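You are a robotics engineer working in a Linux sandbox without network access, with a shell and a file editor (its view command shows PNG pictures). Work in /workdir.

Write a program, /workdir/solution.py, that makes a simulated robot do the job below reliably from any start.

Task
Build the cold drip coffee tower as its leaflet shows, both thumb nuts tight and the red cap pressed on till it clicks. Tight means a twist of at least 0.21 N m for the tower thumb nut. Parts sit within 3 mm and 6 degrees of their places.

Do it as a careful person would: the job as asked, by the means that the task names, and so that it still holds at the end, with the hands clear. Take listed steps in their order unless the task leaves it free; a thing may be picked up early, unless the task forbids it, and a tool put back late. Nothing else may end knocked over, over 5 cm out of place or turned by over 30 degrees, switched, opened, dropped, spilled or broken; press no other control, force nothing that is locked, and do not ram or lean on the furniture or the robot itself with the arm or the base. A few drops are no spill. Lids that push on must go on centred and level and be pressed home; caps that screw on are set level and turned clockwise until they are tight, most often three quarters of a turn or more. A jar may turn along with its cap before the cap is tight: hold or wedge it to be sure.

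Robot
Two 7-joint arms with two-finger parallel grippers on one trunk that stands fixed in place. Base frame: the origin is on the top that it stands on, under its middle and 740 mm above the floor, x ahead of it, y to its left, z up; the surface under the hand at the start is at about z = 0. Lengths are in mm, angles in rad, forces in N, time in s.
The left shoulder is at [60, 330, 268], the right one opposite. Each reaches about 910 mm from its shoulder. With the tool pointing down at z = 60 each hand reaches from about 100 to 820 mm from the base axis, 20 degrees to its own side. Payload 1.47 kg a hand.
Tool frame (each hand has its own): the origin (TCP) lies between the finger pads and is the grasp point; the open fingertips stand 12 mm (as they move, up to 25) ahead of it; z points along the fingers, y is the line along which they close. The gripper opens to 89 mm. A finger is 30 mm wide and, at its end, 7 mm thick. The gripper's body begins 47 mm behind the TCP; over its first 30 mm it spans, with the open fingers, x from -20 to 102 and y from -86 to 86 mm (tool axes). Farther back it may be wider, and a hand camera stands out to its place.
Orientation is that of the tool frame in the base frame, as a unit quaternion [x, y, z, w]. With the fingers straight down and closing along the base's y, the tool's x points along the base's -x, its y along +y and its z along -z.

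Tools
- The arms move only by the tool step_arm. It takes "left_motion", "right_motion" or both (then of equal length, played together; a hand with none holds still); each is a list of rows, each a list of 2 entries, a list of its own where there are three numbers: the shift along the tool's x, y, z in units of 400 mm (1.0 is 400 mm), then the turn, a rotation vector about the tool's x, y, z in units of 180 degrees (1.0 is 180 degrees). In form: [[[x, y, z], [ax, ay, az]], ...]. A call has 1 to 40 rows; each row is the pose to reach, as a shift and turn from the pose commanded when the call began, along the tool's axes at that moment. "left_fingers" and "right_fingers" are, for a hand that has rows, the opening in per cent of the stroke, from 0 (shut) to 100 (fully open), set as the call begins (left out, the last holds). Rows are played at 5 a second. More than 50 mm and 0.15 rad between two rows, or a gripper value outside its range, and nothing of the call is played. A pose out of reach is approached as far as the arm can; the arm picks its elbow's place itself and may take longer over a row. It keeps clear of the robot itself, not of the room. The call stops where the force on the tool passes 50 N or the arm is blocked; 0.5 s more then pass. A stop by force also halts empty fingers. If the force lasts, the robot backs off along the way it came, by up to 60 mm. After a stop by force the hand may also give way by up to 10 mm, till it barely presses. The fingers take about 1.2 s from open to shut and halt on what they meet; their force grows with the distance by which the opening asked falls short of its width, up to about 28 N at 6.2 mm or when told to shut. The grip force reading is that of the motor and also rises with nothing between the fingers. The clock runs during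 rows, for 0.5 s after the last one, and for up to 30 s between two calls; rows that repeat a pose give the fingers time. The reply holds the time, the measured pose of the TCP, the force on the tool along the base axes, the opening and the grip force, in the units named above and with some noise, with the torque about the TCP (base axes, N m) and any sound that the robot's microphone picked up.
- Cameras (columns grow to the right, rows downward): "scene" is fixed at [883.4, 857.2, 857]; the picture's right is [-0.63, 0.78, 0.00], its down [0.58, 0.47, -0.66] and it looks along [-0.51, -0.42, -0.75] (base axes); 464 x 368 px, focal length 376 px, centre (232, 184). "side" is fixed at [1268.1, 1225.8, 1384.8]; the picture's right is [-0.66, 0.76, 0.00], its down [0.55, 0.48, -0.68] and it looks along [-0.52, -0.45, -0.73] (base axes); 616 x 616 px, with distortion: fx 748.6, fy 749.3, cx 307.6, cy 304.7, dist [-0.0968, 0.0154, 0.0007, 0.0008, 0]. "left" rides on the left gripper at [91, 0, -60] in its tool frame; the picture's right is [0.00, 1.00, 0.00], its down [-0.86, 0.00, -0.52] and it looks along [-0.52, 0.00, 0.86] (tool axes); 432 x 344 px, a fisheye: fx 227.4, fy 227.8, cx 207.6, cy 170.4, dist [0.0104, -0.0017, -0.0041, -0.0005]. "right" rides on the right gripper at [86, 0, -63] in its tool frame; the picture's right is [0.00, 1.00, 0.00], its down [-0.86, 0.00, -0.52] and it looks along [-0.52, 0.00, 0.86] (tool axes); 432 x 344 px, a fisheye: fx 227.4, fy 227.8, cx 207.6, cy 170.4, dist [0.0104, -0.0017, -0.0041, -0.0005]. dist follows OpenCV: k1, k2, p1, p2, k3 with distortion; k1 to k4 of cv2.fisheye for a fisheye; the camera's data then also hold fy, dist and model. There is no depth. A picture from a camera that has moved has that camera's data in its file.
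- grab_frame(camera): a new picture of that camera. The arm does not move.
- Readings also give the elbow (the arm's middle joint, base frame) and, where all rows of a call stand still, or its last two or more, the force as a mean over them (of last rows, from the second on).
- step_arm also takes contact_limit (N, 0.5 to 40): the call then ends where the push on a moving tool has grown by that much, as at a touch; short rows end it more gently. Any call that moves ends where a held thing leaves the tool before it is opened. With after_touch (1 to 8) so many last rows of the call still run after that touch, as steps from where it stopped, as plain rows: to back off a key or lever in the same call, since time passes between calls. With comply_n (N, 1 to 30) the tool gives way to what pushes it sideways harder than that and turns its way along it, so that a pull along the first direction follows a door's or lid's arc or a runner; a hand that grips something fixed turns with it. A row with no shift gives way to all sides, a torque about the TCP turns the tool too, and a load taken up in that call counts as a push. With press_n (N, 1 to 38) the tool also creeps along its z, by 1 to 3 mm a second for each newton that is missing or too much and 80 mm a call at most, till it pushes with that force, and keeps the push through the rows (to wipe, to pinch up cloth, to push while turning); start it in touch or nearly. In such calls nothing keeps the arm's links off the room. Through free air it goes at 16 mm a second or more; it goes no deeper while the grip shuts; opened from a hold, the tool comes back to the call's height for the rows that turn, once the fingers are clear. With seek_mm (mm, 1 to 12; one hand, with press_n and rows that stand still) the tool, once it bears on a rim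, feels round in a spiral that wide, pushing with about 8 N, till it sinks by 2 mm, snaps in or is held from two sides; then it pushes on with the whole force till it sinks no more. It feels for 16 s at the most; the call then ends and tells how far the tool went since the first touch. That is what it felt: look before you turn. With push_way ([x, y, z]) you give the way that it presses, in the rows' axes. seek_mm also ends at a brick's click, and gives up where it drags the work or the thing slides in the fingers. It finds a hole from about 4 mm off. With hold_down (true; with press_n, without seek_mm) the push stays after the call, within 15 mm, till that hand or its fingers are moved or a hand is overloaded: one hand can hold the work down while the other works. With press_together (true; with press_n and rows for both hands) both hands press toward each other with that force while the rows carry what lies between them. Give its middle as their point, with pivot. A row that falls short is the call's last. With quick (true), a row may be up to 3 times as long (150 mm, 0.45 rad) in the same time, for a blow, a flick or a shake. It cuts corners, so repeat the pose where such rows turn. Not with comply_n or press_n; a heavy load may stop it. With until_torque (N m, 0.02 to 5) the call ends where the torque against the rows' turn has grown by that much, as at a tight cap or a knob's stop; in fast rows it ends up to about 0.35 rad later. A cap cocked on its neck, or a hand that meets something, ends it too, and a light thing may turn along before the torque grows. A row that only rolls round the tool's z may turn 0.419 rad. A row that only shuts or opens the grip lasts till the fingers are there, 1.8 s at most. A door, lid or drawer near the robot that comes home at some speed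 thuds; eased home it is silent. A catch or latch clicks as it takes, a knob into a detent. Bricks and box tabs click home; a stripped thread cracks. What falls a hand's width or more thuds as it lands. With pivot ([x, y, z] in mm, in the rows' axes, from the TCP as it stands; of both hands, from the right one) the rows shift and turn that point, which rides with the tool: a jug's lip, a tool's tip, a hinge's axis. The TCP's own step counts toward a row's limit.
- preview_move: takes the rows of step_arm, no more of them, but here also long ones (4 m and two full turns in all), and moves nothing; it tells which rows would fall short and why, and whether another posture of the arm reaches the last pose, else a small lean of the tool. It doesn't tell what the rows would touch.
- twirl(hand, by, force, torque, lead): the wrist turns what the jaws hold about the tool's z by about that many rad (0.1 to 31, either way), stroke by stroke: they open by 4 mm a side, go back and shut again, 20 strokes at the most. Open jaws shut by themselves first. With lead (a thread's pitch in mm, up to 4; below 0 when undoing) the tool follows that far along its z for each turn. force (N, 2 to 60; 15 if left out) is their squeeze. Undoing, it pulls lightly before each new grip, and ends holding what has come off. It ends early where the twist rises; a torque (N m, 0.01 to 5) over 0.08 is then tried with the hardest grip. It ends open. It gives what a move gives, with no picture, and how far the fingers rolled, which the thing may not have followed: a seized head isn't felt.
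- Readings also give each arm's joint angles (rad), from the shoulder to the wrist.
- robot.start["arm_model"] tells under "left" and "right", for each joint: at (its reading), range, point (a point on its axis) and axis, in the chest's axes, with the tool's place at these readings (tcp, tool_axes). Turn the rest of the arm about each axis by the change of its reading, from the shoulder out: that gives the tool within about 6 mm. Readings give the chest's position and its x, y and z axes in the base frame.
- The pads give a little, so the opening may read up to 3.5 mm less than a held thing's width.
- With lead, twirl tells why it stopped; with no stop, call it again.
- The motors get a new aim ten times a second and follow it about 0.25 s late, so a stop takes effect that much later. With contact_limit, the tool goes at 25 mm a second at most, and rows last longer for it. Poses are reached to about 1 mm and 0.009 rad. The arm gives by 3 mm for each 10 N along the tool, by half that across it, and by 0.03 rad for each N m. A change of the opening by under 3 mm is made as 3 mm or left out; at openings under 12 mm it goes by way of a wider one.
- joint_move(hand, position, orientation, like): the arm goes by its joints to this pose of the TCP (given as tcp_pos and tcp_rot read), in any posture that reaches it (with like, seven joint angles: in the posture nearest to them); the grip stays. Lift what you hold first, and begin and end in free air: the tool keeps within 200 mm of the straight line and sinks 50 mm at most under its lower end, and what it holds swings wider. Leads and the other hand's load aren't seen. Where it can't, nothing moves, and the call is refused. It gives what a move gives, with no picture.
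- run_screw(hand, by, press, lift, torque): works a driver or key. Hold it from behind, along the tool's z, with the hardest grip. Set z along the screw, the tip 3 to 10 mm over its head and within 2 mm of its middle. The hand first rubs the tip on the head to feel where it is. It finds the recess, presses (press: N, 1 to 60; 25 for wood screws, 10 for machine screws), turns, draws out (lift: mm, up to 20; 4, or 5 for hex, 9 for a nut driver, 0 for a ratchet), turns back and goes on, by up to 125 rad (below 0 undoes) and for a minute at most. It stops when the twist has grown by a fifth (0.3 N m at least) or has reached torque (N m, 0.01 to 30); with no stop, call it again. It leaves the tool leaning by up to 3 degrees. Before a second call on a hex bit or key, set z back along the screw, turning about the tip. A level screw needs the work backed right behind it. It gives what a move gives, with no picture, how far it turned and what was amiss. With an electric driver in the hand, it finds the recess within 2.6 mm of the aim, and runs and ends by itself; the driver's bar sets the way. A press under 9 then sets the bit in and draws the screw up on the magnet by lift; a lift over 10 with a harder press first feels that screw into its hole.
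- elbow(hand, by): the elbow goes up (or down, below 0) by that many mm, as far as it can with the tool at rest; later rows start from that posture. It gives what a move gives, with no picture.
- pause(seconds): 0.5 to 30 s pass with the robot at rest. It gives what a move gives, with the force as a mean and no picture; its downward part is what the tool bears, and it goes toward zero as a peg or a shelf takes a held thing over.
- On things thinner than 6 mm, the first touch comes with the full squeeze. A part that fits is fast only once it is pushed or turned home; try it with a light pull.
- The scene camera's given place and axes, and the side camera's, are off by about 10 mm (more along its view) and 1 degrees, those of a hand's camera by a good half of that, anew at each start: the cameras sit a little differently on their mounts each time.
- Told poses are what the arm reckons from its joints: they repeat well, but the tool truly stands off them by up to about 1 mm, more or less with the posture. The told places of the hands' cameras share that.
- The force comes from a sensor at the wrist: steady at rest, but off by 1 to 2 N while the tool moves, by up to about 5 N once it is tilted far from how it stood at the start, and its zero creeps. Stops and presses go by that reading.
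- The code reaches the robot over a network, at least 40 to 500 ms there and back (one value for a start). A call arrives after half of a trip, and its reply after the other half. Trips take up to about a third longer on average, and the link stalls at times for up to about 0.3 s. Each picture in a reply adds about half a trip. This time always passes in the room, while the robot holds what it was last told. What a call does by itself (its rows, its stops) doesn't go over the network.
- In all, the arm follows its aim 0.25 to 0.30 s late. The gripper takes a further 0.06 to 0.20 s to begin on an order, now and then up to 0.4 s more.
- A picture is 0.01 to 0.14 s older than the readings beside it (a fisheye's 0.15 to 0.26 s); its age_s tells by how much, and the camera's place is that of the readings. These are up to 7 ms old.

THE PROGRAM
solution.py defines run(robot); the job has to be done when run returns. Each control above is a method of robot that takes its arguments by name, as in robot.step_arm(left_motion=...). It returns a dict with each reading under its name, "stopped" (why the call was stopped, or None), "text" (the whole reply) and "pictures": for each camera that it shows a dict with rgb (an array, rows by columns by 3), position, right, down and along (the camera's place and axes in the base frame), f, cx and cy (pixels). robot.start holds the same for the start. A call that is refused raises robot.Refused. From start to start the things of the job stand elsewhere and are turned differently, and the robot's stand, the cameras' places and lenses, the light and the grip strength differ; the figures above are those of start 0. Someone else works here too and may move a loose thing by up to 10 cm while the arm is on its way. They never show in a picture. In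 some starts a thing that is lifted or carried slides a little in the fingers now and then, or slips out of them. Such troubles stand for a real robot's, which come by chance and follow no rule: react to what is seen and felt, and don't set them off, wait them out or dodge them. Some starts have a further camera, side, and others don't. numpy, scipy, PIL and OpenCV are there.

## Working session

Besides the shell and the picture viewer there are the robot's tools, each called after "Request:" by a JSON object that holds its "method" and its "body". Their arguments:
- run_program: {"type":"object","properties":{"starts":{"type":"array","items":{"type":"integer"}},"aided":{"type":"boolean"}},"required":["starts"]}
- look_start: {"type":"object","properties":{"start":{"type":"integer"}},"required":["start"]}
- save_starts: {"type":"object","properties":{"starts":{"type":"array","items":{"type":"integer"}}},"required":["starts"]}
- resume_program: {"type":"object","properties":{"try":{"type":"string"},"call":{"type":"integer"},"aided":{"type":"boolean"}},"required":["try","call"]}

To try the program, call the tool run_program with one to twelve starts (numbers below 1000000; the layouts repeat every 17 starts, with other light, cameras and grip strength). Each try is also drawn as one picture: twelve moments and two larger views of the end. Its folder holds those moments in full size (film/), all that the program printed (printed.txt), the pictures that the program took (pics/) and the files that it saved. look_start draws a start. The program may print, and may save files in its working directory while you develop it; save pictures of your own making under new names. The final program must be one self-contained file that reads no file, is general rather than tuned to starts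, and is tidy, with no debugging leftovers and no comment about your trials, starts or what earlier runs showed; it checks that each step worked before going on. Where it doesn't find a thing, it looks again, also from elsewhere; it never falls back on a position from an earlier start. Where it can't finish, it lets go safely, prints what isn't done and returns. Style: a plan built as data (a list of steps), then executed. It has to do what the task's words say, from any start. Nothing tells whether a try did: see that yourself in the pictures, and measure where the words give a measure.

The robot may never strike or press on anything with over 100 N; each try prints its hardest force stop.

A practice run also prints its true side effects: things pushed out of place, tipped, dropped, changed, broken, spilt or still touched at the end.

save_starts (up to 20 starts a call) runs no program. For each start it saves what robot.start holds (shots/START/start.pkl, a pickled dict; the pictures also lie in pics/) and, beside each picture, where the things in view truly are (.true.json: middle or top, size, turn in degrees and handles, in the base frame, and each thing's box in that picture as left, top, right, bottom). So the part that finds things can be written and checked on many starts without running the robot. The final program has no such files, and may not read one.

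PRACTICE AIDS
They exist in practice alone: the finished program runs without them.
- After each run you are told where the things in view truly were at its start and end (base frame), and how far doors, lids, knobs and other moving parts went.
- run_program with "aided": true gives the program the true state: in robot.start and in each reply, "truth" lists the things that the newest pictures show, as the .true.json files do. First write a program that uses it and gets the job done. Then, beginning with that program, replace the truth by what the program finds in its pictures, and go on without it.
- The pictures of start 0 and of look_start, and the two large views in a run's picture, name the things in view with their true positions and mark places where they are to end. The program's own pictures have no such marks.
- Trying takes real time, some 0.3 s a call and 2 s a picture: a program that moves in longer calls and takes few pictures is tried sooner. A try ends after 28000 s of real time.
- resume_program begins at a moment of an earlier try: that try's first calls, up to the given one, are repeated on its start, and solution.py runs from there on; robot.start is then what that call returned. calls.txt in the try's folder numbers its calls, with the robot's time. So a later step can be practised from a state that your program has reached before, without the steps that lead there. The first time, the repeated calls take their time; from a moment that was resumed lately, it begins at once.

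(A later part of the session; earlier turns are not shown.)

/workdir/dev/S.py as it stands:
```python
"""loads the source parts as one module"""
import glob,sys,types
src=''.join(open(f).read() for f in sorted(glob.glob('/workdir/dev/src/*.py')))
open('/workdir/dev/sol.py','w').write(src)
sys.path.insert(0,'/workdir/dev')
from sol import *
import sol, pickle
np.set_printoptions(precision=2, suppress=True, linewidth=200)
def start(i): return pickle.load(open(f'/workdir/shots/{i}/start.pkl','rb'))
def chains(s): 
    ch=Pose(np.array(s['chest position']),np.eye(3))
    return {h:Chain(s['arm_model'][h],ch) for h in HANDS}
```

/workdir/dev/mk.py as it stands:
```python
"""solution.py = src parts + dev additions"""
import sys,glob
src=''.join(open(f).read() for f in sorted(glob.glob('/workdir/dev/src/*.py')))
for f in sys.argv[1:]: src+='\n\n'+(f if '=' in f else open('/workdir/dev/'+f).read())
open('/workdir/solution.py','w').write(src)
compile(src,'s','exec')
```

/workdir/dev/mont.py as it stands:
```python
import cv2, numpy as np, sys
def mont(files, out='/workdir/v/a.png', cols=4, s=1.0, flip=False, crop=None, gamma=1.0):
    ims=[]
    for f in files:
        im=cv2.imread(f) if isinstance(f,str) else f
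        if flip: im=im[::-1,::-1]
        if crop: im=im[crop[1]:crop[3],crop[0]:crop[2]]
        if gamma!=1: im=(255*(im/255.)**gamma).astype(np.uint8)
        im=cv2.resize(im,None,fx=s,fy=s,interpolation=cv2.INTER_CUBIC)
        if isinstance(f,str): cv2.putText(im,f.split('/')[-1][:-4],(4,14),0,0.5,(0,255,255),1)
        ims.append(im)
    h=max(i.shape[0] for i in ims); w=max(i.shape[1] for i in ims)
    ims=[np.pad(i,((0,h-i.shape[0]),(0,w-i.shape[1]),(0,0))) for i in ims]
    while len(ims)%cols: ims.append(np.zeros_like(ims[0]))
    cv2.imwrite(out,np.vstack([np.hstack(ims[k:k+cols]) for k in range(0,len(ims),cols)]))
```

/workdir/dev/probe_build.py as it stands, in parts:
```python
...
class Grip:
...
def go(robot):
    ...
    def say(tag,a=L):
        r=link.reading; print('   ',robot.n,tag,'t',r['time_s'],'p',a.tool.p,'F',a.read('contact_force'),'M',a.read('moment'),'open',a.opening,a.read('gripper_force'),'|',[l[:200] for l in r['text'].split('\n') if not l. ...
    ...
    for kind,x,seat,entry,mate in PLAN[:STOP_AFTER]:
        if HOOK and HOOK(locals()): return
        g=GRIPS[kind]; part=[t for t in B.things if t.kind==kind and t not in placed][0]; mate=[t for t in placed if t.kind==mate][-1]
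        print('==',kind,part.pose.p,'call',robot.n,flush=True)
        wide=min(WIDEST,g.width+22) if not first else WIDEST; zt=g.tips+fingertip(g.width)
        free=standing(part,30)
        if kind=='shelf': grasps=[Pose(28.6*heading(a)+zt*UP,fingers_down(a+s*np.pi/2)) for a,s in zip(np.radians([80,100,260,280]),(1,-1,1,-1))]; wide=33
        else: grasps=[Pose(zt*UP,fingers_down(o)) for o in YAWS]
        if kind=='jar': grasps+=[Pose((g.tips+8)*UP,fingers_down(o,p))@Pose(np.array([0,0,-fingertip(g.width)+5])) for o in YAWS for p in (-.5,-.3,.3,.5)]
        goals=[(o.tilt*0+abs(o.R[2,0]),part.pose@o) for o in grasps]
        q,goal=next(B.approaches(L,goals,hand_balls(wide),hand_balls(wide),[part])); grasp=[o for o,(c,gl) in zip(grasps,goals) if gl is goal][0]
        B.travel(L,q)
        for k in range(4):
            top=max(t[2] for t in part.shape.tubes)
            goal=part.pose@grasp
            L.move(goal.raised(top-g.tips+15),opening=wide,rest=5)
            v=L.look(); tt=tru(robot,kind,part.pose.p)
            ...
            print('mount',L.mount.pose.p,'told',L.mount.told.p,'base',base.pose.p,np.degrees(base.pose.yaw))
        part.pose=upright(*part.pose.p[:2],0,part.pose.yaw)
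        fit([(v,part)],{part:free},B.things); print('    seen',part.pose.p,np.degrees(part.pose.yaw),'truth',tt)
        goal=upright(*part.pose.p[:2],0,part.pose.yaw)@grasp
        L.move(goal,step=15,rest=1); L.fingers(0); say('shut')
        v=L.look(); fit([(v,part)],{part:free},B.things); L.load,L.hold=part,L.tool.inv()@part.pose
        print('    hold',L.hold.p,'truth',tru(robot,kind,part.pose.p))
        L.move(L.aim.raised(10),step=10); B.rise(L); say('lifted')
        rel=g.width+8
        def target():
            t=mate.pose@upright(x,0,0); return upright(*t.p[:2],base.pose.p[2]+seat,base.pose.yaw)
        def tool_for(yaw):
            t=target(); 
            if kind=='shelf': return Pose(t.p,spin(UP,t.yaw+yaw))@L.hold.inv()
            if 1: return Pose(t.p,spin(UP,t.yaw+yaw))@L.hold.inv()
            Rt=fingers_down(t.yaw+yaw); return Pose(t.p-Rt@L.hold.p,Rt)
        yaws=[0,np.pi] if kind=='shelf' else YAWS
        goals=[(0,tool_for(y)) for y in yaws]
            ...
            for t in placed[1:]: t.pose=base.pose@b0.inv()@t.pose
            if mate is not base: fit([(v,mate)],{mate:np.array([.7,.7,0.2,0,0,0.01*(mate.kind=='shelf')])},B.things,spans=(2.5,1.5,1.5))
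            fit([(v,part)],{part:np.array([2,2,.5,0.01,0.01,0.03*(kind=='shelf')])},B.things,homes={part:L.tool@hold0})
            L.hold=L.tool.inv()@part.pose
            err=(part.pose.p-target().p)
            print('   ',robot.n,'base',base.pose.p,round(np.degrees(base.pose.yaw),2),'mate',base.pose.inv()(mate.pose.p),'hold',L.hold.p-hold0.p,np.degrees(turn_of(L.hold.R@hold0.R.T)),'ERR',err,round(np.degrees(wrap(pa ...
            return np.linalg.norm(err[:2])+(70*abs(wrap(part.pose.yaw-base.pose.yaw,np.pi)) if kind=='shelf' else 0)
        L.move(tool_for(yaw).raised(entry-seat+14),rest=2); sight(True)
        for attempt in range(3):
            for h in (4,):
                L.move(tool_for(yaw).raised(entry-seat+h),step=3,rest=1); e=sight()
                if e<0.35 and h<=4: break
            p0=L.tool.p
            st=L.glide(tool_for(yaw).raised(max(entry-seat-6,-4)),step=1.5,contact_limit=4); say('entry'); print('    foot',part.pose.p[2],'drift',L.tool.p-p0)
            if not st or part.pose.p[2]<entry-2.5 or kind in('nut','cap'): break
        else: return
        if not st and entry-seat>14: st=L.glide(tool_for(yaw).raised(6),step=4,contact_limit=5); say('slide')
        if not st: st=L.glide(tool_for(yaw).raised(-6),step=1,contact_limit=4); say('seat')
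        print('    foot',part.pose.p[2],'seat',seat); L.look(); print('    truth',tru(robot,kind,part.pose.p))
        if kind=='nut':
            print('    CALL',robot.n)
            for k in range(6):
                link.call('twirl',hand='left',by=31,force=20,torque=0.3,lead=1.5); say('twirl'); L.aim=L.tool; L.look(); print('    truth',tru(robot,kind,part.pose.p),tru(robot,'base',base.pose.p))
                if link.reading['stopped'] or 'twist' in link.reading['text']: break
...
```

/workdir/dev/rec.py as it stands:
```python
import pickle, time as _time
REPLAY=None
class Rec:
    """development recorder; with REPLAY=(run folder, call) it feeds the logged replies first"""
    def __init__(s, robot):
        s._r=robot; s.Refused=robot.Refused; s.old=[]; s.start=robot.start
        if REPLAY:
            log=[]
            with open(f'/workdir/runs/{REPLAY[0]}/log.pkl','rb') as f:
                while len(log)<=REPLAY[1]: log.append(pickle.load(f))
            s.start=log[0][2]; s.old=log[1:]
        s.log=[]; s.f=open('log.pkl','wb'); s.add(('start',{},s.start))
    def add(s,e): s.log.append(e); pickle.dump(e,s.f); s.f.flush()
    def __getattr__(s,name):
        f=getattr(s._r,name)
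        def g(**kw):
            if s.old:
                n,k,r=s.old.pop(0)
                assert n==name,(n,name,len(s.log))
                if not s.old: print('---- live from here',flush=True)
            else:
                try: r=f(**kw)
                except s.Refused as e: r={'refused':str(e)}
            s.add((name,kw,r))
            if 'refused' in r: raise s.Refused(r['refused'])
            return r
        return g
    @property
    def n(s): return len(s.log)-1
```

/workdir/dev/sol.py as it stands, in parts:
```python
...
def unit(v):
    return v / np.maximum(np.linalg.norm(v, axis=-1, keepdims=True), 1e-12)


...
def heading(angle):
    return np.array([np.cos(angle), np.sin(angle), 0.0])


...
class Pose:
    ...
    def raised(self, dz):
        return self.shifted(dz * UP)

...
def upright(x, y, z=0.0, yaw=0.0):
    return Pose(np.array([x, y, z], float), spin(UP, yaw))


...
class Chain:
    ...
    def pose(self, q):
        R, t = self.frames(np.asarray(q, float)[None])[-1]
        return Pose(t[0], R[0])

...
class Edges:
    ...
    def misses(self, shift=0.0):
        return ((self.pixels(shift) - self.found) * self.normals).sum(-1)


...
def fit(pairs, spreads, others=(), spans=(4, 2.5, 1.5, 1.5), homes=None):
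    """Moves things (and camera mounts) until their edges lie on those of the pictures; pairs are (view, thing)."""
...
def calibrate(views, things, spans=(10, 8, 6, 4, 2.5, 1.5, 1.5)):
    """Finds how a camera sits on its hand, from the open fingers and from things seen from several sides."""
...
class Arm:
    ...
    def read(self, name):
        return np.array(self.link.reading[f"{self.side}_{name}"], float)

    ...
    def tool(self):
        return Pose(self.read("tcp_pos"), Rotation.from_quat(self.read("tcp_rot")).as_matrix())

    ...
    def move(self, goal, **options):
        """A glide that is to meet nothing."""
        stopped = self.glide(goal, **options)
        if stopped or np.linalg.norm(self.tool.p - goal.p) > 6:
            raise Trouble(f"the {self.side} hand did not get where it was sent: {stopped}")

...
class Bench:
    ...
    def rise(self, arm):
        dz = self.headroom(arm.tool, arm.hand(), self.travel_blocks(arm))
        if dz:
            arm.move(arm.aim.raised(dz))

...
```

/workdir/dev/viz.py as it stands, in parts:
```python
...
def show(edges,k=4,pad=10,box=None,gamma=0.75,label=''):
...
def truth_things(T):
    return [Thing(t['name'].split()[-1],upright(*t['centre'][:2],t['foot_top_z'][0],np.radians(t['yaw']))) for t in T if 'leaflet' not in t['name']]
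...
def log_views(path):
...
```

Request:
{"method": "run_program", "body": {"starts": [13,14], "aided": true}}

```text
start 13: the program crashed; ended at 158 s after 107 calls; force stops 0; side effects: ct needle on the floor; picture: runs/014_start13/film.png
truly, at the start (base frame, mm): drip tower base middle [406.0, 297.0, 106.0], turned -90.0 degrees; amber carafe middle [394.0, -118.0, 33.0], turned 157.0 degrees; tower shelf middle [195.0, 49.0, 6.0], turned -116.0 degrees; white filter cup middle [476.0, 131.0, 27.0], turned 8.0 degrees; stemmed sieve middle [340.0, -36.0, 32.0], turned 46.0 degrees; black drip spreader middle [466.0, -5.0, 8.0], turned -61.0 degrees; brass post sleeve middle [288.0, 254.0, 33.0], turned 56.0 degrees; brass post sleeve middle [404.0, 558.0, 33.0], turned 24.0 degrees; tower shelf middle [285.0, 672.0, 6.0], turned -112.0 degrees; clear water jar middle [222.0, 339.0, 34.0], turned -114.0 degrees; drip valve middle [506.0, 464.0, 44.0], turned -89.0 degrees; wooden jar lid middle [289.0, 496.0, 8.0], turned -56.0 degrees; tower thumb nut middle [506.0, 283.0, 8.0], turned -123.0 degrees; tower thumb nut middle [466.0, 613.0, 8.0], turned 132.0 degrees; red valve cap middle [441.0, 691.0, 8.0], turned -74.0 degrees
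truly, at the end (base frame, mm): drip tower base middle [406.0, 297.0, 106.0], turned -90.0 degrees; amber carafe middle [407.0, 297.0, 53.0], turned -170.0 degrees; tower shelf middle [406.0, 297.0, 112.0], turned -90.0 degrees; white filter cup middle [476.0, 131.0, 27.0], turned 8.0 degrees; stemmed sieve middle [340.0, -36.0, 32.0], turned 46.0 degrees; black drip spreader middle [466.0, -5.0, 8.0], turned -61.0 degrees; brass post sleeve middle [288.0, 254.0, 33.0], turned 56.0 degrees; brass post sleeve middle [404.0, 558.0, 33.0], turned 24.0 degrees; tower shelf middle [285.0, 672.0, 6.0], turned -112.0 degrees; clear water jar middle [406.0, 296.0, 134.0], turned -130.0 degrees; drip valve middle [638.0, 502.0, -475.0], turned -152.0 degrees; wooden jar lid middle [289.0, 496.0, 8.0], turned -56.0 degrees; tower thumb nut middle [506.0, 283.0, 8.0], turned -123.0 degrees; tower thumb nut middle [466.0, 613.0, 8.0], turned 132.0 degrees; red valve cap middle [441.0, 691.0, 8.0], turned -74.0 degrees
-1.1] M [0.   0.06 0.  ] open 57.3 27.2 | []
    yaw on tower 89.83210087159098 q [-0.23  0.06  0.32  2.01  0.01  1.58  0.08]
    87 base [407.29 297.4   -0.49] -90.13 mate [  0.68  -0.59 106.24] hold [ 0.6  -0.15 -0.45] [ 0.16  0.34 -0.09] ERR [ 0.18 -0.23 31.94] -0.0 truth ([406.0, 296.0], [131.0, 199.0], -130.0, 0)
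    89 base [407.12 297.25  -0.37] -90.16 mate [  0.66  -0.42 106.29] hold [ 0.8  -0.08 -0.62] [ 0.14  0.42 -0.08] ERR [ 0.83 -0.27 22.28] -0.0 truth ([407.0, 296.0], [121.0, 189.0], -130.0, 0)
    90 entry t 137.0 p [412.9 296.6 173. ] F [ 0.1  0.1 -0.7] M [-0.01  0.    0.01] open 57.3 26.8 | []
    foot 111.70857315863992 drift [ -0.7   0.6 -10.2]
    91 slide t 138.1 p [412.7 296.6 166.9] F [ 0.   0.  -0.5] M [ 0.   -0.03  0.01] open 57.3 27.7 | []
    92 seat t 140.3 p [413.  296.6 162.3] F [0.3 0.  0.7] M [0.03 0.04 0.  ] open 57.3 27.2 | ["stopped in row 8 (left hand): the force on the tool changed by as much as was asked; the commanded pose now lies on the row's line, as far along as the tool got"]
    foot 101.02044790222448 seat 100
    truth ([406.0, 296.0], [100.0, 168.0], -130.0, 0)
    94 open t 141.9 p [413.  296.6 162.2] F [0.3 0.2 0.1] M [-0.03  0.03  0.02] open 66.3 0.1 | []
    END truth ([406.0, 296.0], [100.0, 168.0], -130.0, 0) want [406.7  296.58  99.63]
== valve [506.17 464.81  -0.01] call 97
    seen [505.74 464.48  -0.01] -88.99999999999993 truth ([506.0, 464.0], [0.0, 88.0], -89.0, 0)
    104 shut t 155.0 p [505.8 464.7  91.8] F [0.2 0.2 0.2] M [-0.03  0.01  0.01] open 8.1 27.8 | []
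    hold [-0.5  -0.26 91.84] truth ([506.0, 464.0], [0.0, 88.0], -89.0, 0)
Traceback (most recent call last):
  File "solution.py", line 954, in run
    go(Rec(robot))
    ~~^^^^^^^^^^^^
  File "solution.py", line 1005, in go
    L.move(L.aim.raised(10),step=10); B.rise(L); say('lifted')
                                      ~~~~~~^^^
  File "solution.py", line 873, in rise
    arm.move(arm.aim.raised(dz))
    ~~~~~~~~^^^^^^^^^^^^^^^^^^^^
  File "solution.py", line 807, in move
    raise Trouble(f"the {self.side} hand did not get where it was sent: {stopped}")
<run_path>.Trouble: the left hand did not get where it was sent: stopped in row 4 (left hand): the held thing left the tool; the commanded pose is now the measured one

start 14: the program ran to its end; ended at 67 s after 43 calls; force stops 0; side effects: ct carafe is still touched; picture: runs/014_start14/film.png
truly, at the start (base frame, mm): drip tower base middle [286.0, 296.0, 106.0], turned 17.0 degrees; amber carafe middle [479.0, 339.0, 33.0], turned -106.0 degrees; tower shelf middle [257.0, 147.0, 6.0], turned -7.0 degrees; white filter cup middle [410.0, 98.0, 27.0], turned 175.0 degrees; stemmed sieve middle [321.0, -18.0, 32.0], turned -93.0 degrees; black drip spreader middle [350.0, -139.0, 8.0], turned 124.0 degrees; brass post sleeve middle [472.0, 595.0, 33.0], turned 78.0 degrees; brass post sleeve middle [358.0, 711.0, 33.0], turned -62.0 degrees; tower shelf middle [211.0, 601.0, 6.0], turned 88.0 degrees; clear water jar middle [514.0, 213.0, 34.0], turned -66.0 degrees; drip valve middle [281.0, 464.0, 44.0], turned 55.0 degrees; wooden jar lid middle [393.0, 631.0, 8.0], turned 138.0 degrees; tower thumb nut middle [205.0, 9.0, 8.0], turned 17.0 degrees; tower thumb nut middle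 [521.0, 518.0, 8.0], turned -125.0 degrees; red valve cap middle [440.0, 442.0, 8.0], turned -27.0 degrees
truly, at the end (base frame, mm): drip tower base middle [286.0, 296.0, 106.0], turned 17.0 degrees; amber carafe middle [286.0, 295.0, 55.0], turned -104.0 degrees; tower shelf middle [257.0, 147.0, 6.0], turned -7.0 degrees; white filter cup middle [410.0, 98.0, 27.0], turned 175.0 degrees; stemmed sieve middle [321.0, -18.0, 32.0], turned -93.0 degrees; black drip spreader middle [350.0, -139.0, 8.0], turned 124.0 degrees; brass post sleeve middle [472.0, 595.0, 33.0], turned 78.0 degrees; brass post sleeve middle [358.0, 711.0, 33.0], turned -62.0 degrees; tower shelf middle [211.0, 601.0, 6.0], turned 88.0 degrees; clear water jar middle [514.0, 213.0, 34.0], turned -66.0 degrees; drip valve middle [281.0, 464.0, 44.0], turned 55.0 degrees; wooden jar lid middle [393.0, 631.0, 8.0], turned 138.0 degrees; tower thumb nut middle [205.0, 9.0, 8.0], turned 17.0 degrees; tower thumb nut middle [521.0, 518.0, 8.0], turned -125.0 degrees; red valve cap middle [440.0, 442.0, 8.0], turned -27.0 degrees
== carafe [479. 339.   0.] call 19
mount [ 88.98   5.08 -63.13] told [ 86.2   0.2 -62.7] base [285.99 295.37  -0.42] 16.572731490542626
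    seen [478.93 338.18   0.14] -105.99999999999565 truth ([479.0, 339.0], [0.0, 66.0], -106.0, 0)
    25 shut t 41.4 p [478.8 338.3  47.1] F [-0.2  0.2  0.3] M [-0.02 -0.04  0.01] open 56.9 27.6 | []
    hold [-0.27 -0.02 46.55] truth ([479.0, 339.0], [0.0, 66.0], -107.0, 0)
    28 lifted t 44.3 p [477.5 338.3 166.7] F [-0.2  0.2 -1. ] M [-0.02 -0.02  0.  ] open 56.9 27.4 | []
    yaw on tower -139.89668193973918 q [ 0.18 -0.86 -0.03  2.9  -0.02  1.1  -1.98]
    34 base [286.05 294.63   0.02] 16.68 mate [0. 0. 0.] hold [-0.15  0.03 -0.02] [-0.04 -0.29  0.  ] ERR [ 0.36  0.66 17.66] 0.0 truth ([286.0, 295.0], [37.0, 103.0], -104.0, 0)
    36 base [285.99 294.3    0.11] 16.7 mate [0. 0. 0.] hold [-0.26  0.09 -0.04] [-0.11 -0.4   0.  ] ERR [ 0.13 -0.18  8.48] 0.0 truth ([286.0, 294.0], [28.0, 94.0], -104.0, 0)
    37 entry t 58.2 p [286.5 294.3  70.1] F [-0.5  0.5  0.1] M [ 0.   -0.03  0.  ] open 56.9 27.4 | ["stopped in row 6 (left hand): the force on the tool changed by as much as was asked; the commanded pose now lies on the row's line, as far along as the tool got"]
    foot 23.584995070596918 drift [ 0.7  0.5 -5. ]
    39 base [285.97 294.46   0.22] 16.69 mate [0. 0. 0.] hold [-0.2   0.1  -0.12] [-0.17 -0.29  0.  ] ERR [ 0.07 -0.23  8.06] 0.0 truth ([286.0, 294.0], [27.0, 94.0], -104.0, 1)
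    40 entry t 62.7 p [286.1 294.3  69.5] F [-0.4  1.   0. ] M [-0.04 -0.02  0.  ] open 56.9 26.9 | ["stopped in row 6 (left hand): the force on the tool changed by as much as was asked; the commanded pose now lies on the row's line, as far along as the tool got"]
    foot 23.071225890208353 drift [ 0.1  0.  -5.2]
    42 base [285.68 294.71  -0.05] 16.69 mate [0. 0. 0.] hold [-0.18  0.01 -0.12] [-0.07 -0.26  0.  ] ERR [ 0.   -0.1   8.41] 0.0 truth ([286.0, 294.0], [27.0, 94.0], -104.0, 1)
    43 entry t 66.4 p [286.2 294.5  69.5] F [-0.5  0.9  0.3] M [-0.04 -0.01  0.  ] open 56.9 28.0 | ["stopped in row 6 (left hand): the force on the tool changed by as much as was asked; the commanded pose now lies on the row's line, as far along as the tool got"]
    foot 23.064115835306943 drift [ 0.7 -0.2 -5.3]
```

```bash
cd /workdir/dev; cat > t4.py <<'EOF'
from viz import *
V,M,log=log_views('014_start14')
T=truth_things(log[0][2]['truth']); base=[t for t in T if t.kind=='base'][0]
car=[t for t in T if t.kind=='carafe'][0]
VL=[v for v in V if v.hand=='left']
calibrate(VL[:5],T); print(M['left'].pose.p)
ims=[]
for k in (36,39):
    v=[v for v in VL if v.k==k][0]
    car.pose=v.pose@Pose(np.array([-.3,0,46.55]),np.diag([1.,-1,-1]))
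    E=fit([(v,car)],{car:np.array([2,2,.3,.01,.01,0])},T)
    E+=fit([(v,base)],{base:np.array([3,3,.5,0,0,.03])},T); e=E[1]
    print(k,base.pose.p,car.pose.p,[(int(n),int((e.numbers==n).sum()),np.median(e.misses()[e.numbers==n]).round(1).item()) for n in np.unique(e.numbers)])
ims.append(show(E,box=1400,pad=12,gamma=.6))
mont(ims,cols=1)
EOF
python t4.py
```

```text
[ 88.98   5.08 -63.13]
36 [285.99 294.31   0.05] [286.12 294.11  28.58] [(0, 60, -0.7), (1, 84, -1.0), (2, 63, 0.2), (3, 11, 0.7), (4, 18, 0.1), (5, 28, -0.4), (10, 3, 0.1), (11, 3, -1.4), (12, 60, 0.1), (13, 60, -0.5), (14, 14, -0.4), (15, 16, 0.0), (16, 14, -0.4), (24, 138, 0.2), (25, 34, -0.6), (26, 76, 0.4), (27, 13, 0.2)]
39 [285.97 294.46   0.22] [286.06 294.23  28.25] [(0, 60, -1.1), (1, 85, -0.9), (2, 63, 0.2), (3, 12, 0.6), (4, 18, -1.0), (5, 28, -0.4), (10, 3, 0.0), (11, 3, -1.4), (12, 60, 0.1), (13, 60, -0.6), (14, 13, -0.3), (15, 16, 0.2), (16, 13, -0.4), (24, 138, 0.1), (25, 33, -0.6), (26, 76, 0.3), (27, 13, 0.2)]
```

View /workdir/v/a.png

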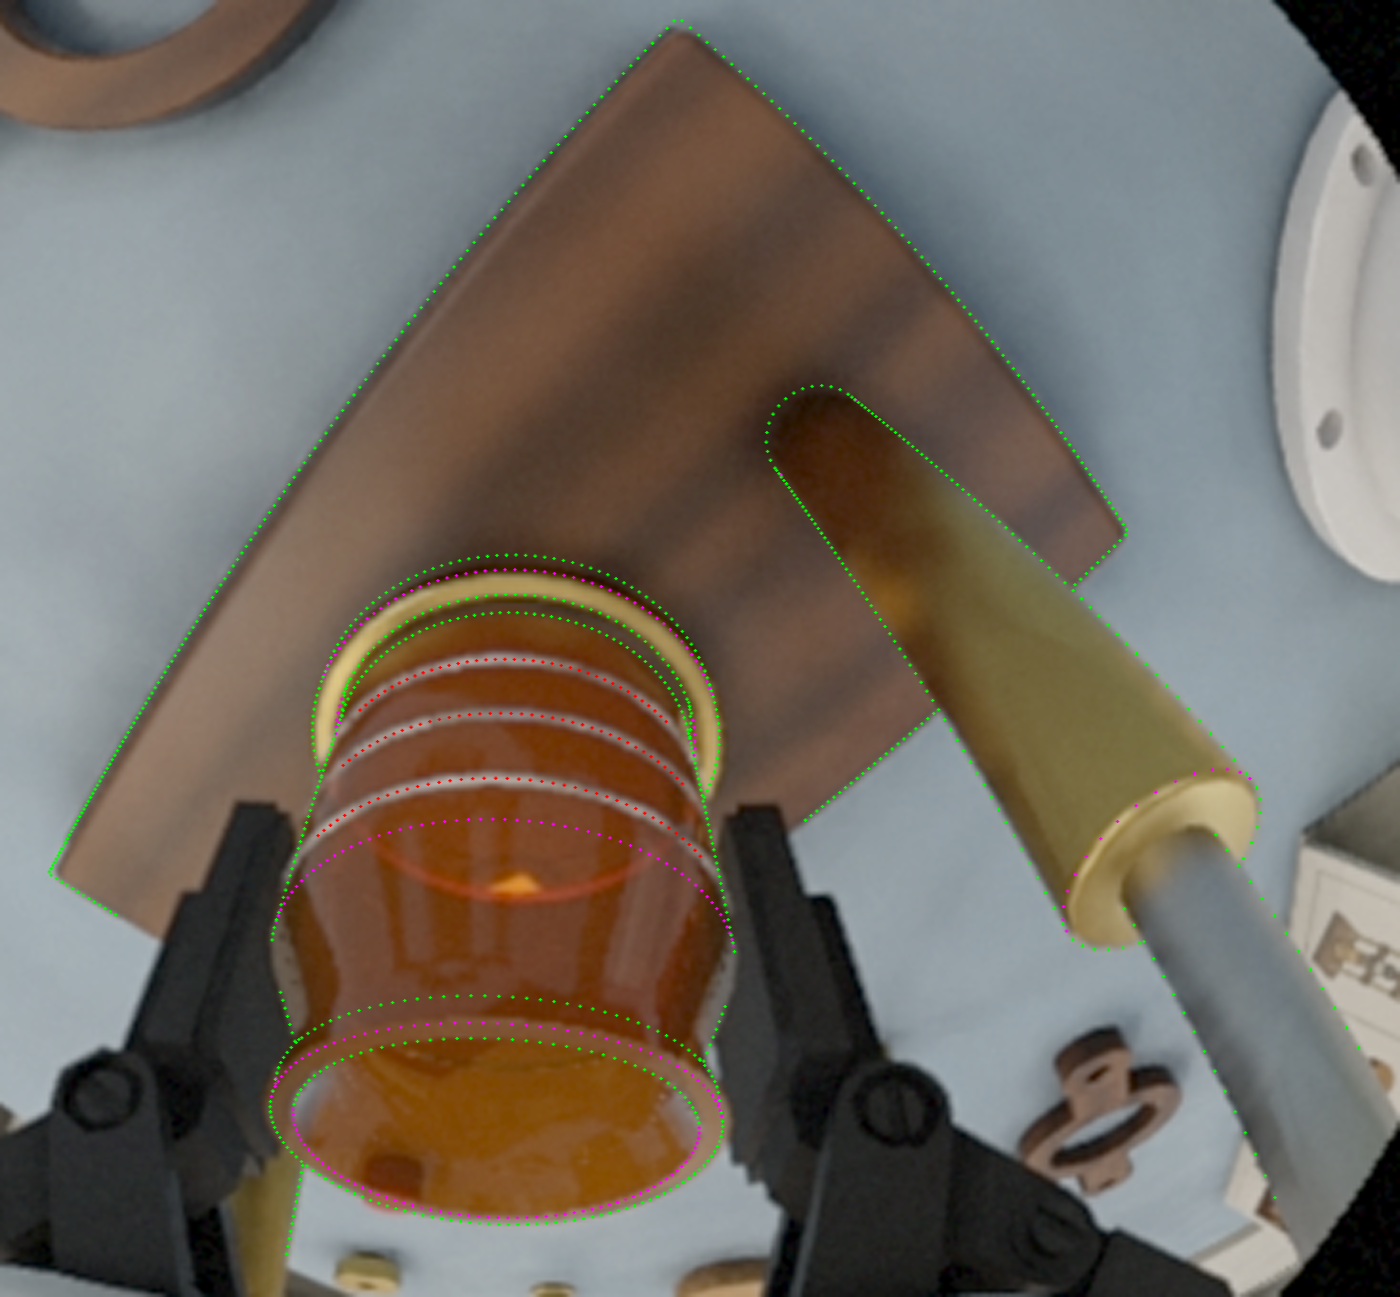

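```bash
cd /workdir/dev; python - <<'EOF'
s=open('probe_build.py').read()
s=s.replace("        for attempt in range(3):\n","        off=np.zeros(3)\n        for attempt in range(7):\n")
s=s.replace("return upright(*t.p[:2],base.pose.p[2]+seat,base.pose.yaw)","return upright(*(t.p+off)[:2],base.pose.p[2]+seat,base.pose.yaw)")
s=s.replace("        rel=g.width+8\n","        rel=g.width+8; off=np.zeros(3)\n")
s=s.replace("            p0=L.tool.p\n","            p0=L.tool.p; f0=L.read('contact_force')\n")
s=s.replace("            if not st or part.pose.p[2]<entry-2.5 or kind in('nut','cap'): break\n","""            if not st or part.pose.p[2]<entry-2.5: break
            f=(L.read('contact_force')-f0)*[1,1,0]; off=off+0.7*unit(f) if np.linalg.norm(f)>0.7 else 0.9*heading(attempt*2.4); print('    f',f,'off',off)
""")
s=s.replace("L.move(L.aim.raised(10),step=10); B.rise(L); say('lifted')","L.move(L.aim.raised(120),step=12); B.rise(L); say('lifted')")
s=s.replace("        if kind=='jar': grasps+=","        if kind in('jar','valve','shelf') and kind!='shelf': grasps+=")
open('probe_build.py','w').write(s)
EOF
python mk.py rec.py probe_build.py
```

```text
(no output)
```

Request:
{"method": "run_program", "body": {"starts": [13,14,30], "aided": true}}

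```text
start 13: the program crashed; ended at 158 s after 105 calls; force stops 0; side effects: none; picture: runs/015_start13/film.png
truly, at the start (base frame, mm): drip tower base middle [406.0, 297.0, 106.0], turned -90.0 degrees; amber carafe middle [394.0, -118.0, 33.0], turned 157.0 degrees; tower shelf middle [195.0, 49.0, 6.0], turned -116.0 degrees; white filter cup middle [476.0, 131.0, 27.0], turned 8.0 degrees; stemmed sieve middle [340.0, -36.0, 32.0], turned 46.0 degrees; black drip spreader middle [466.0, -5.0, 8.0], turned -61.0 degrees; brass post sleeve middle [288.0, 254.0, 33.0], turned 56.0 degrees; brass post sleeve middle [404.0, 558.0, 33.0], turned 24.0 degrees; tower shelf middle [285.0, 672.0, 6.0], turned -112.0 degrees; clear water jar middle [222.0, 339.0, 34.0], turned -114.0 degrees; drip valve middle [506.0, 464.0, 44.0], turned -89.0 degrees; wooden jar lid middle [289.0, 496.0, 8.0], turned -56.0 degrees; tower thumb nut middle [506.0, 283.0, 8.0], turned -123.0 degrees; tower thumb nut middle [466.0, 613.0, 8.0], turned 132.0 degrees; red valve cap middle [441.0, 691.0, 8.0], turned -74.0 degrees
truly, at the end (base frame, mm): drip tower base middle [406.0, 297.0, 106.0], turned -90.0 degrees; amber carafe middle [407.0, 297.0, 53.0], turned -168.0 degrees; tower shelf middle [407.0, 297.0, 112.0], turned -90.0 degrees; white filter cup middle [476.0, 131.0, 27.0], turned 8.0 degrees; stemmed sieve middle [340.0, -36.0, 32.0], turned 46.0 degrees; black drip spreader middle [466.0, -5.0, 8.0], turned -61.0 degrees; brass post sleeve middle [288.0, 254.0, 33.0], turned 56.0 degrees; brass post sleeve middle [404.0, 558.0, 33.0], turned 24.0 degrees; tower shelf middle [285.0, 672.0, 6.0], turned -112.0 degrees; clear water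 jar middle [407.0, 297.0, 134.0], turned -130.0 degrees; drip valve middle [439.0, 446.0, 9.0], turned -72.0 degrees; wooden jar lid middle [289.0, 496.0, 8.0], turned -56.0 degrees; tower thumb nut middle [506.0, 283.0, 8.0], turned -123.0 degrees; tower thumb nut middle [466.0, 613.0, 8.0], turned 132.0 degrees; red valve cap middle [441.0, 691.0, 8.0], turned -74.0 degrees
.3 ] truth ([221.0, 339.0], [0.0, 68.0], -114.0, 0)
    81 lifted t 124.9 p [228.4 340.6 192.1] F [ 0.2 -0.1 -0.8] M [ 0.01  0.01 -0.01] open 57.3 27.8 | []
    yaw on tower 90.04618990108968 q [-0.27  0.06  0.35  2.01  0.02  1.58  0.08]
    86 base [407.3  297.15  -0.31] -90.42 mate [  0.01  -0.36 106.17] hold [ 0.55 -0.04 -0.45] [ 0.03  0.26 -0.02] ERR [ 0.59 -0.42 32.52] -0.0 truth ([407.0, 296.0], [131.0, 199.0], -130.0, 0)
    88 base [407.19 297.41  -0.3 ] -90.19 mate [ -0.01  -0.14 106.29] hold [ 0.57 -0.05 -0.46] [ 0.09  0.29 -0.05] ERR [-0.35 -0.12 21.94] -0.0 truth ([406.0, 297.0], [121.0, 189.0], -130.0, 0)
    89 entry t 135.7 p [413.9 297.5 173. ] F [ 0.1  0.3 -0.4] M [-0.03 -0.01  0.03] open 57.3 27.5 | []
    foot 111.65396347390627 drift [  0.7   0.2 -10. ]
    90 slide t 136.8 p [413.6 297.3 167. ] F [ 0.2  0.1 -0.4] M [-0.02 -0.01  0.02] open 57.3 27.1 | []
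    91 seat t 139.2 p [414.1 297.3 162.6] F [-0.1 -0.1  1.1] M [ 0.03 -0.02  0.01] open 57.3 27.6 | ["stopped in row 9 (left hand): the force on the tool changed by as much as was asked; the commanded pose now lies on the row's line, as far along as the tool got"]
    foot 101.24126126418047 seat 100
    truth ([407.0, 297.0], [100.0, 168.0], -130.0, 0)
    93 open t 141.0 p [414.1 297.3 162.6] F [0.2 0.  0.3] M [0.   0.01 0.  ] open 66.3 0.0 | []
    END truth ([407.0, 297.0], [100.0, 168.0], -130.0, 0) want [407.05 297.42  99.7 ]
== valve [506.09 464.9   -0.02] call 96
    seen [505.38 464.48  -0.  ] -89.00000000000004 truth ([506.0, 464.0], [0.0, 88.0], -89.0, 0)
    103 shut t 156.6 p [505.8 464.7  91.4] F [ 0.3 -0.1  0.2] M [0.01 0.02 0.  ] open 8.1 27.7 | []
    hold [-0.42  0.16 91.41] truth ([506.0, 464.0], [0.0, 88.0], -89.0, 0)
Traceback (most recent call last):
  File "solution.py", line 954, in run
    go(Rec(robot))
    ~~^^^^^^^^^^^^
  File "solution.py", line 1005, in go
    L.move(L.aim.raised(120),step=12); B.rise(L); say('lifted')
    ~~~~~~^^^^^^^^^^^^^^^^^^^^^^^^^^^
  File "solution.py", line 807, in move
    raise Trouble(f"the {self.side} hand did not get where it was sent: {stopped}")
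<run_path>.Trouble: the left hand did not get where it was sent: stopped in row 6 (left hand): the held thing left the tool; the commanded pose is now the measured one

start 14: the program ran to its end; ended at 82 s after 54 calls; force stops 0; side effects: ct carafe is still touched; picture: runs/015_start14/film.png
truly, at the start (base frame, mm): drip tower base middle [286.0, 296.0, 106.0], turned 17.0 degrees; amber carafe middle [479.0, 339.0, 33.0], turned -106.0 degrees; tower shelf middle [257.0, 147.0, 6.0], turned -7.0 degrees; white filter cup middle [410.0, 98.0, 27.0], turned 175.0 degrees; stemmed sieve middle [321.0, -18.0, 32.0], turned -93.0 degrees; black drip spreader middle [350.0, -139.0, 8.0], turned 124.0 degrees; brass post sleeve middle [472.0, 595.0, 33.0], turned 78.0 degrees; brass post sleeve middle [358.0, 711.0, 33.0], turned -62.0 degrees; tower shelf middle [211.0, 601.0, 6.0], turned 88.0 degrees; clear water jar middle [514.0, 213.0, 34.0], turned -66.0 degrees; drip valve middle [281.0, 464.0, 44.0], turned 55.0 degrees; wooden jar lid middle [393.0, 631.0, 8.0], turned 138.0 degrees; tower thumb nut middle [205.0, 9.0, 8.0], turned 17.0 degrees; tower thumb nut middle [521.0, 518.0, 8.0], turned -125.0 degrees; red valve cap middle [440.0, 442.0, 8.0], turned -27.0 degrees
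truly, at the end (base frame, mm): drip tower base middle [286.0, 296.0, 106.0], turned 17.0 degrees; amber carafe middle [287.0, 294.0, 56.0], turned -104.0 degrees; tower shelf middle [257.0, 147.0, 6.0], turned -7.0 degrees; white filter cup middle [410.0, 98.0, 27.0], turned 175.0 degrees; stemmed sieve middle [321.0, -18.0, 32.0], turned -93.0 degrees; black drip spreader middle [350.0, -139.0, 8.0], turned 124.0 degrees; brass post sleeve middle [472.0, 595.0, 33.0], turned 78.0 degrees; brass post sleeve middle [358.0, 711.0, 33.0], turned -62.0 degrees; tower shelf middle [211.0, 601.0, 6.0], turned 88.0 degrees; clear water jar middle [514.0, 213.0, 34.0], turned -66.0 degrees; drip valve middle [281.0, 464.0, 44.0], turned 55.0 degrees; wooden jar lid middle [393.0, 631.0, 8.0], turned 138.0 degrees; tower thumb nut middle [205.0, 9.0, 8.0], turned 17.0 degrees; tower thumb nut middle [521.0, 518.0, 8.0], turned -125.0 degrees; red valve cap middle [440.0, 442.0, 8.0], turned -27.0 degrees
t 66.1 p [286.3 294.7  68.8] F [-0.3  0.4 -0.7] M [ 0.01 -0.02  0.  ] open 56.9 27.5 | ["stopped in row 6 (left hand): the force on the tool changed by as much as was asked; the commanded pose now lies on the row's line, as far along as the tool got"]
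    foot 22.491526870067823 drift [ 0.1  0.4 -6. ]
    f [-0.2  0.2  0. ] off [ 0.08 -0.9   0.  ]
    44 base [285.92 294.37   0.21] 16.64 mate [0. 0. 0.] hold [-0.07  0.03 -0.11] [-0.03 -0.11 -0.  ] ERR [ 0.43 -0.15  9.02] 0.0 truth ([286.0, 293.0], [28.0, 95.0], -104.0, 0)
    45 entry t 70.2 p [286.5 293.6  70.6] F [-0.3  0.9  0.1] M [-0.03 -0.01  0.02] open 56.9 26.8 | ["stopped in row 6 (left hand): the force on the tool changed by as much as was asked; the commanded pose now lies on the row's line, as far along as the tool got"]
    foot 24.32480296737465 drift [ 0.1  0.2 -4.9]
    f [0.  0.6 0. ] off [0.55 0.71 0.  ]
    47 base [285.85 294.44  -0.01] 16.64 mate [0. 0. 0.] hold [-0.06  0.11 -0.12] [-0.13 -0.09 -0.  ] ERR [ 0.17 -0.7   8.64] 0.0 truth ([287.0, 294.0], [28.0, 94.0], -104.0, 1)
    48 entry t 74.0 p [286.4 295.   68.8] F [-0.3  0.2 -0.6] M [-0.03 -0.05  0.01] open 56.9 27.7 | ["stopped in row 6 (left hand): the force on the tool changed by as much as was asked; the commanded pose now lies on the row's line, as far along as the tool got"]
    foot 22.53429110198521 drift [-0.2  0.5 -6.1]
    f [-0.1  0.1  0. ] off [-0.89 -0.16  0.  ]
    50 base [285.91 294.36   0.08] 16.66 mate [0. 0. 0.] hold [-0.23 -0.06 -0.12] [-0.   -0.21 -0.  ] ERR [-0.03 -0.4   8.75] 0.0 truth ([285.0, 294.0], [28.0, 94.0], -104.0, 1)
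    51 entry t 78.0 p [285.9 294.   69.9] F [0.1 0.6 0. ] M [ 0.03 -0.01  0.01] open 56.9 27.5 | ["stopped in row 6 (left hand): the force on the tool changed by as much as was asked; the commanded pose now lies on the row's line, as far along as the tool got"]
    foot 23.631698586714194 drift [ 1.1  0.2 -5.2]
    f [0.3 0.4 0. ] off [ 0.76 -0.48  0.  ]
    53 base [285.93 294.26   0.19] 16.62 mate [0. 0. 0.] hold [-0.07  0.03 -0.16] [-0.08 -0.   -0.  ] ERR [-0.45 -0.36  8.28] 0.0 truth ([286.0, 293.0], [27.0, 94.0], -104.0, 1)
    54 entry t 81.7 p [286.6 293.9  70.1] F [-0.6  0.4  0. ] M [ 0.01 -0.02 -0.01] open 56.9 27.5 | ["stopped in row 6 (left hand): the force on the tool changed by as much as was asked; the commanded pose now lies on the row's line, as far along as the tool got"]
    foot 23.870474673985385 drift [ 0.4  0.4 -4.6]
    f [-0.4  0.4  0. ] off [-0.23  0.87  0.  ]

start 30: the program crashed; ended at 162 s after 108 calls; force stops 0; side effects: ct needle is still touched; picture: runs/015_start30/film.png
truly, at the start (base frame, mm): drip tower base middle [406.0, 297.0, 106.0], turned -90.0 degrees; amber carafe middle [394.0, -118.0, 33.0], turned 157.0 degrees; tower shelf middle [195.0, 49.0, 6.0], turned -116.0 degrees; white filter cup middle [476.0, 131.0, 27.0], turned 8.0 degrees; stemmed sieve middle [340.0, -36.0, 32.0], turned 46.0 degrees; black drip spreader middle [466.0, -5.0, 8.0], turned -61.0 degrees; brass post sleeve middle [288.0, 254.0, 33.0], turned 56.0 degrees; brass post sleeve middle [404.0, 558.0, 33.0], turned 24.0 degrees; tower shelf middle [285.0, 672.0, 6.0], turned -112.0 degrees; clear water jar middle [222.0, 339.0, 34.0], turned -114.0 degrees; drip valve middle [506.0, 464.0, 44.0], turned -89.0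 degrees; wooden jar lid middle [289.0, 496.0, 8.0], turned -56.0 degrees; tower thumb nut middle [506.0, 283.0, 8.0], turned -123.0 degrees; tower thumb nut middle [466.0, 613.0, 8.0], turned 132.0 degrees; red valve cap middle [441.0, 691.0, 8.0], turned -74.0 degrees; cold drip tower leaflet middle [43.0, 659.0, 133.0], turned 91.0 degrees
truly, at the end (base frame, mm): drip tower base middle [406.0, 297.0, 106.0], turned -90.0 degrees; amber carafe middle [407.0, 297.0, 53.0], turned -170.0 degrees; tower shelf middle [406.0, 297.0, 112.0], turned -90.0 degrees; white filter cup middle [476.0, 131.0, 27.0], turned 8.0 degrees; stemmed sieve middle [340.0, -36.0, 32.0], turned 46.0 degrees; black drip spreader middle [466.0, -5.0, 8.0], turned -61.0 degrees; brass post sleeve middle [288.0, 254.0, 33.0], turned 56.0 degrees; brass post sleeve middle [404.0, 558.0, 33.0], turned 24.0 degrees; tower shelf middle [285.0, 672.0, 6.0], turned -112.0 degrees; clear water jar middle [407.0, 297.0, 134.0], turned -130.0 degrees; drip valve middle [506.0, 464.0, 174.0], turned -89.0 degrees; wooden jar lid middle [289.0, 496.0, 8.0], turned -56.0 degrees; tower thumb nut middle [506.0, 283.0, 8.0], turned -123.0 degrees; tower thumb nut middle [466.0, 613.0, 8.0], turned 132.0 degrees; red valve cap middle [441.0, 691.0, 8.0], turned -74.0 degrees
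68.0], -114.0, 0)
    80 shut t 124.0 p [228.6 341.   61.7] F [ 0.2  0.3 -0.2] M [-0.03  0.04  0.02] open 57.1 27.6 | []
    hold [22.95  0.11 57.59] truth ([222.0, 339.0], [0.0, 68.0], -114.0, 0)
    83 lifted t 128.0 p [228.4 340.8 192.1] F [ 0.2  0.4 -1.4] M [-0.06  0.06  0.02] open 57.1 27.1 | []
    yaw on tower 90.2036840856472 q [-0.21  0.07  0.29  2.    0.02  1.58  0.08]
    88 base [407.38 297.06  -0.53] -90.25 mate [  0.04  -0.51 106.19] hold [ 0.45 -0.24 -0.38] [ 0.16  0.31 -0.09] ERR [ 0.64 -0.55 32.22] -0.0 truth ([407.0, 296.0], [131.0, 199.0], -130.0, 0)
    90 base [407.17 297.07  -0.46] -90.15 mate [  0.04  -0.31 106.28] hold [ 0.34 -0.08 -0.29] [ 0.05  0.26 -0.03] ERR [-0.46 -0.47 21.67] -0.0 truth ([407.0, 297.0], [121.0, 189.0], -130.0, 0)
    91 entry t 138.6 p [414.  296.7 173. ] F [ 0.5  0.  -1.3] M [-0.01  0.1   0.  ] open 57.1 27.6 | []
    foot 111.61502027714195 drift [ 0.   0.1 -9.6]
    92 slide t 139.6 p [414.1 296.8 166.7] F [ 0.4  0.2 -1.4] M [-0.04  0.08  0.01] open 57.1 27.1 | []
    93 seat t 141.9 p [414.3 296.6 162. ] F [-0.1 -0.1  0.1] M [0.   0.05 0.01] open 57.1 27.5 | ["stopped in row 9 (left hand): the force on the tool changed by as much as was asked; the commanded pose now lies on the row's line, as far along as the tool got"]
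    foot 100.61504731741869 seat 100
    truth ([407.0, 297.0], [100.0, 168.0], -130.0, 0)
    95 open t 143.7 p [414.4 296.6 162. ] F [ 0.3  0.2 -0.9] M [-0.04  0.1   0.02] open 66.4 0.0 | []
    END truth ([407.0, 297.0], [100.0, 168.0], -130.0, 0) want [406.86 297.03  99.54]
== valve [506.2  464.55  -0.  ] call 98
    seen [505.67 464.09  -0.02] -89.00000000000001 truth ([506.0, 464.0], [0.0, 88.0], -89.0, 0)
    105 shut t 157.9 p [505.6 464.1  91.3] F [ 0.   0.  -0.1] M [-0.04  0.01  0.01] open 8.1 28.2 | []
    hold [-0.35  0.36 91.32] truth ([506.0, 464.0], [0.0, 88.0], -89.0, 0)
    108 lifted t 161.8 p [505.7 463.6 221.5] F [-0.1 -0.1 -1.2] M [ 0.02 -0.01  0.  ] open 8.1 28.3 | []
Traceback (most recent call last):
  File "solution.py", line 954, in run
    go(Rec(robot))
    ~~^^^^^^^^^^^^
  File "solution.py", line 1016, in go
    q,goal=next(B.approaches(L,goals,hand_balls(rel),L.hand()))
           ~~~~^^^^^^^^^^^^^^^^^^^^^^^^^^^^^^^^^^^^^^^^^^^^^^^^
StopIteration
```

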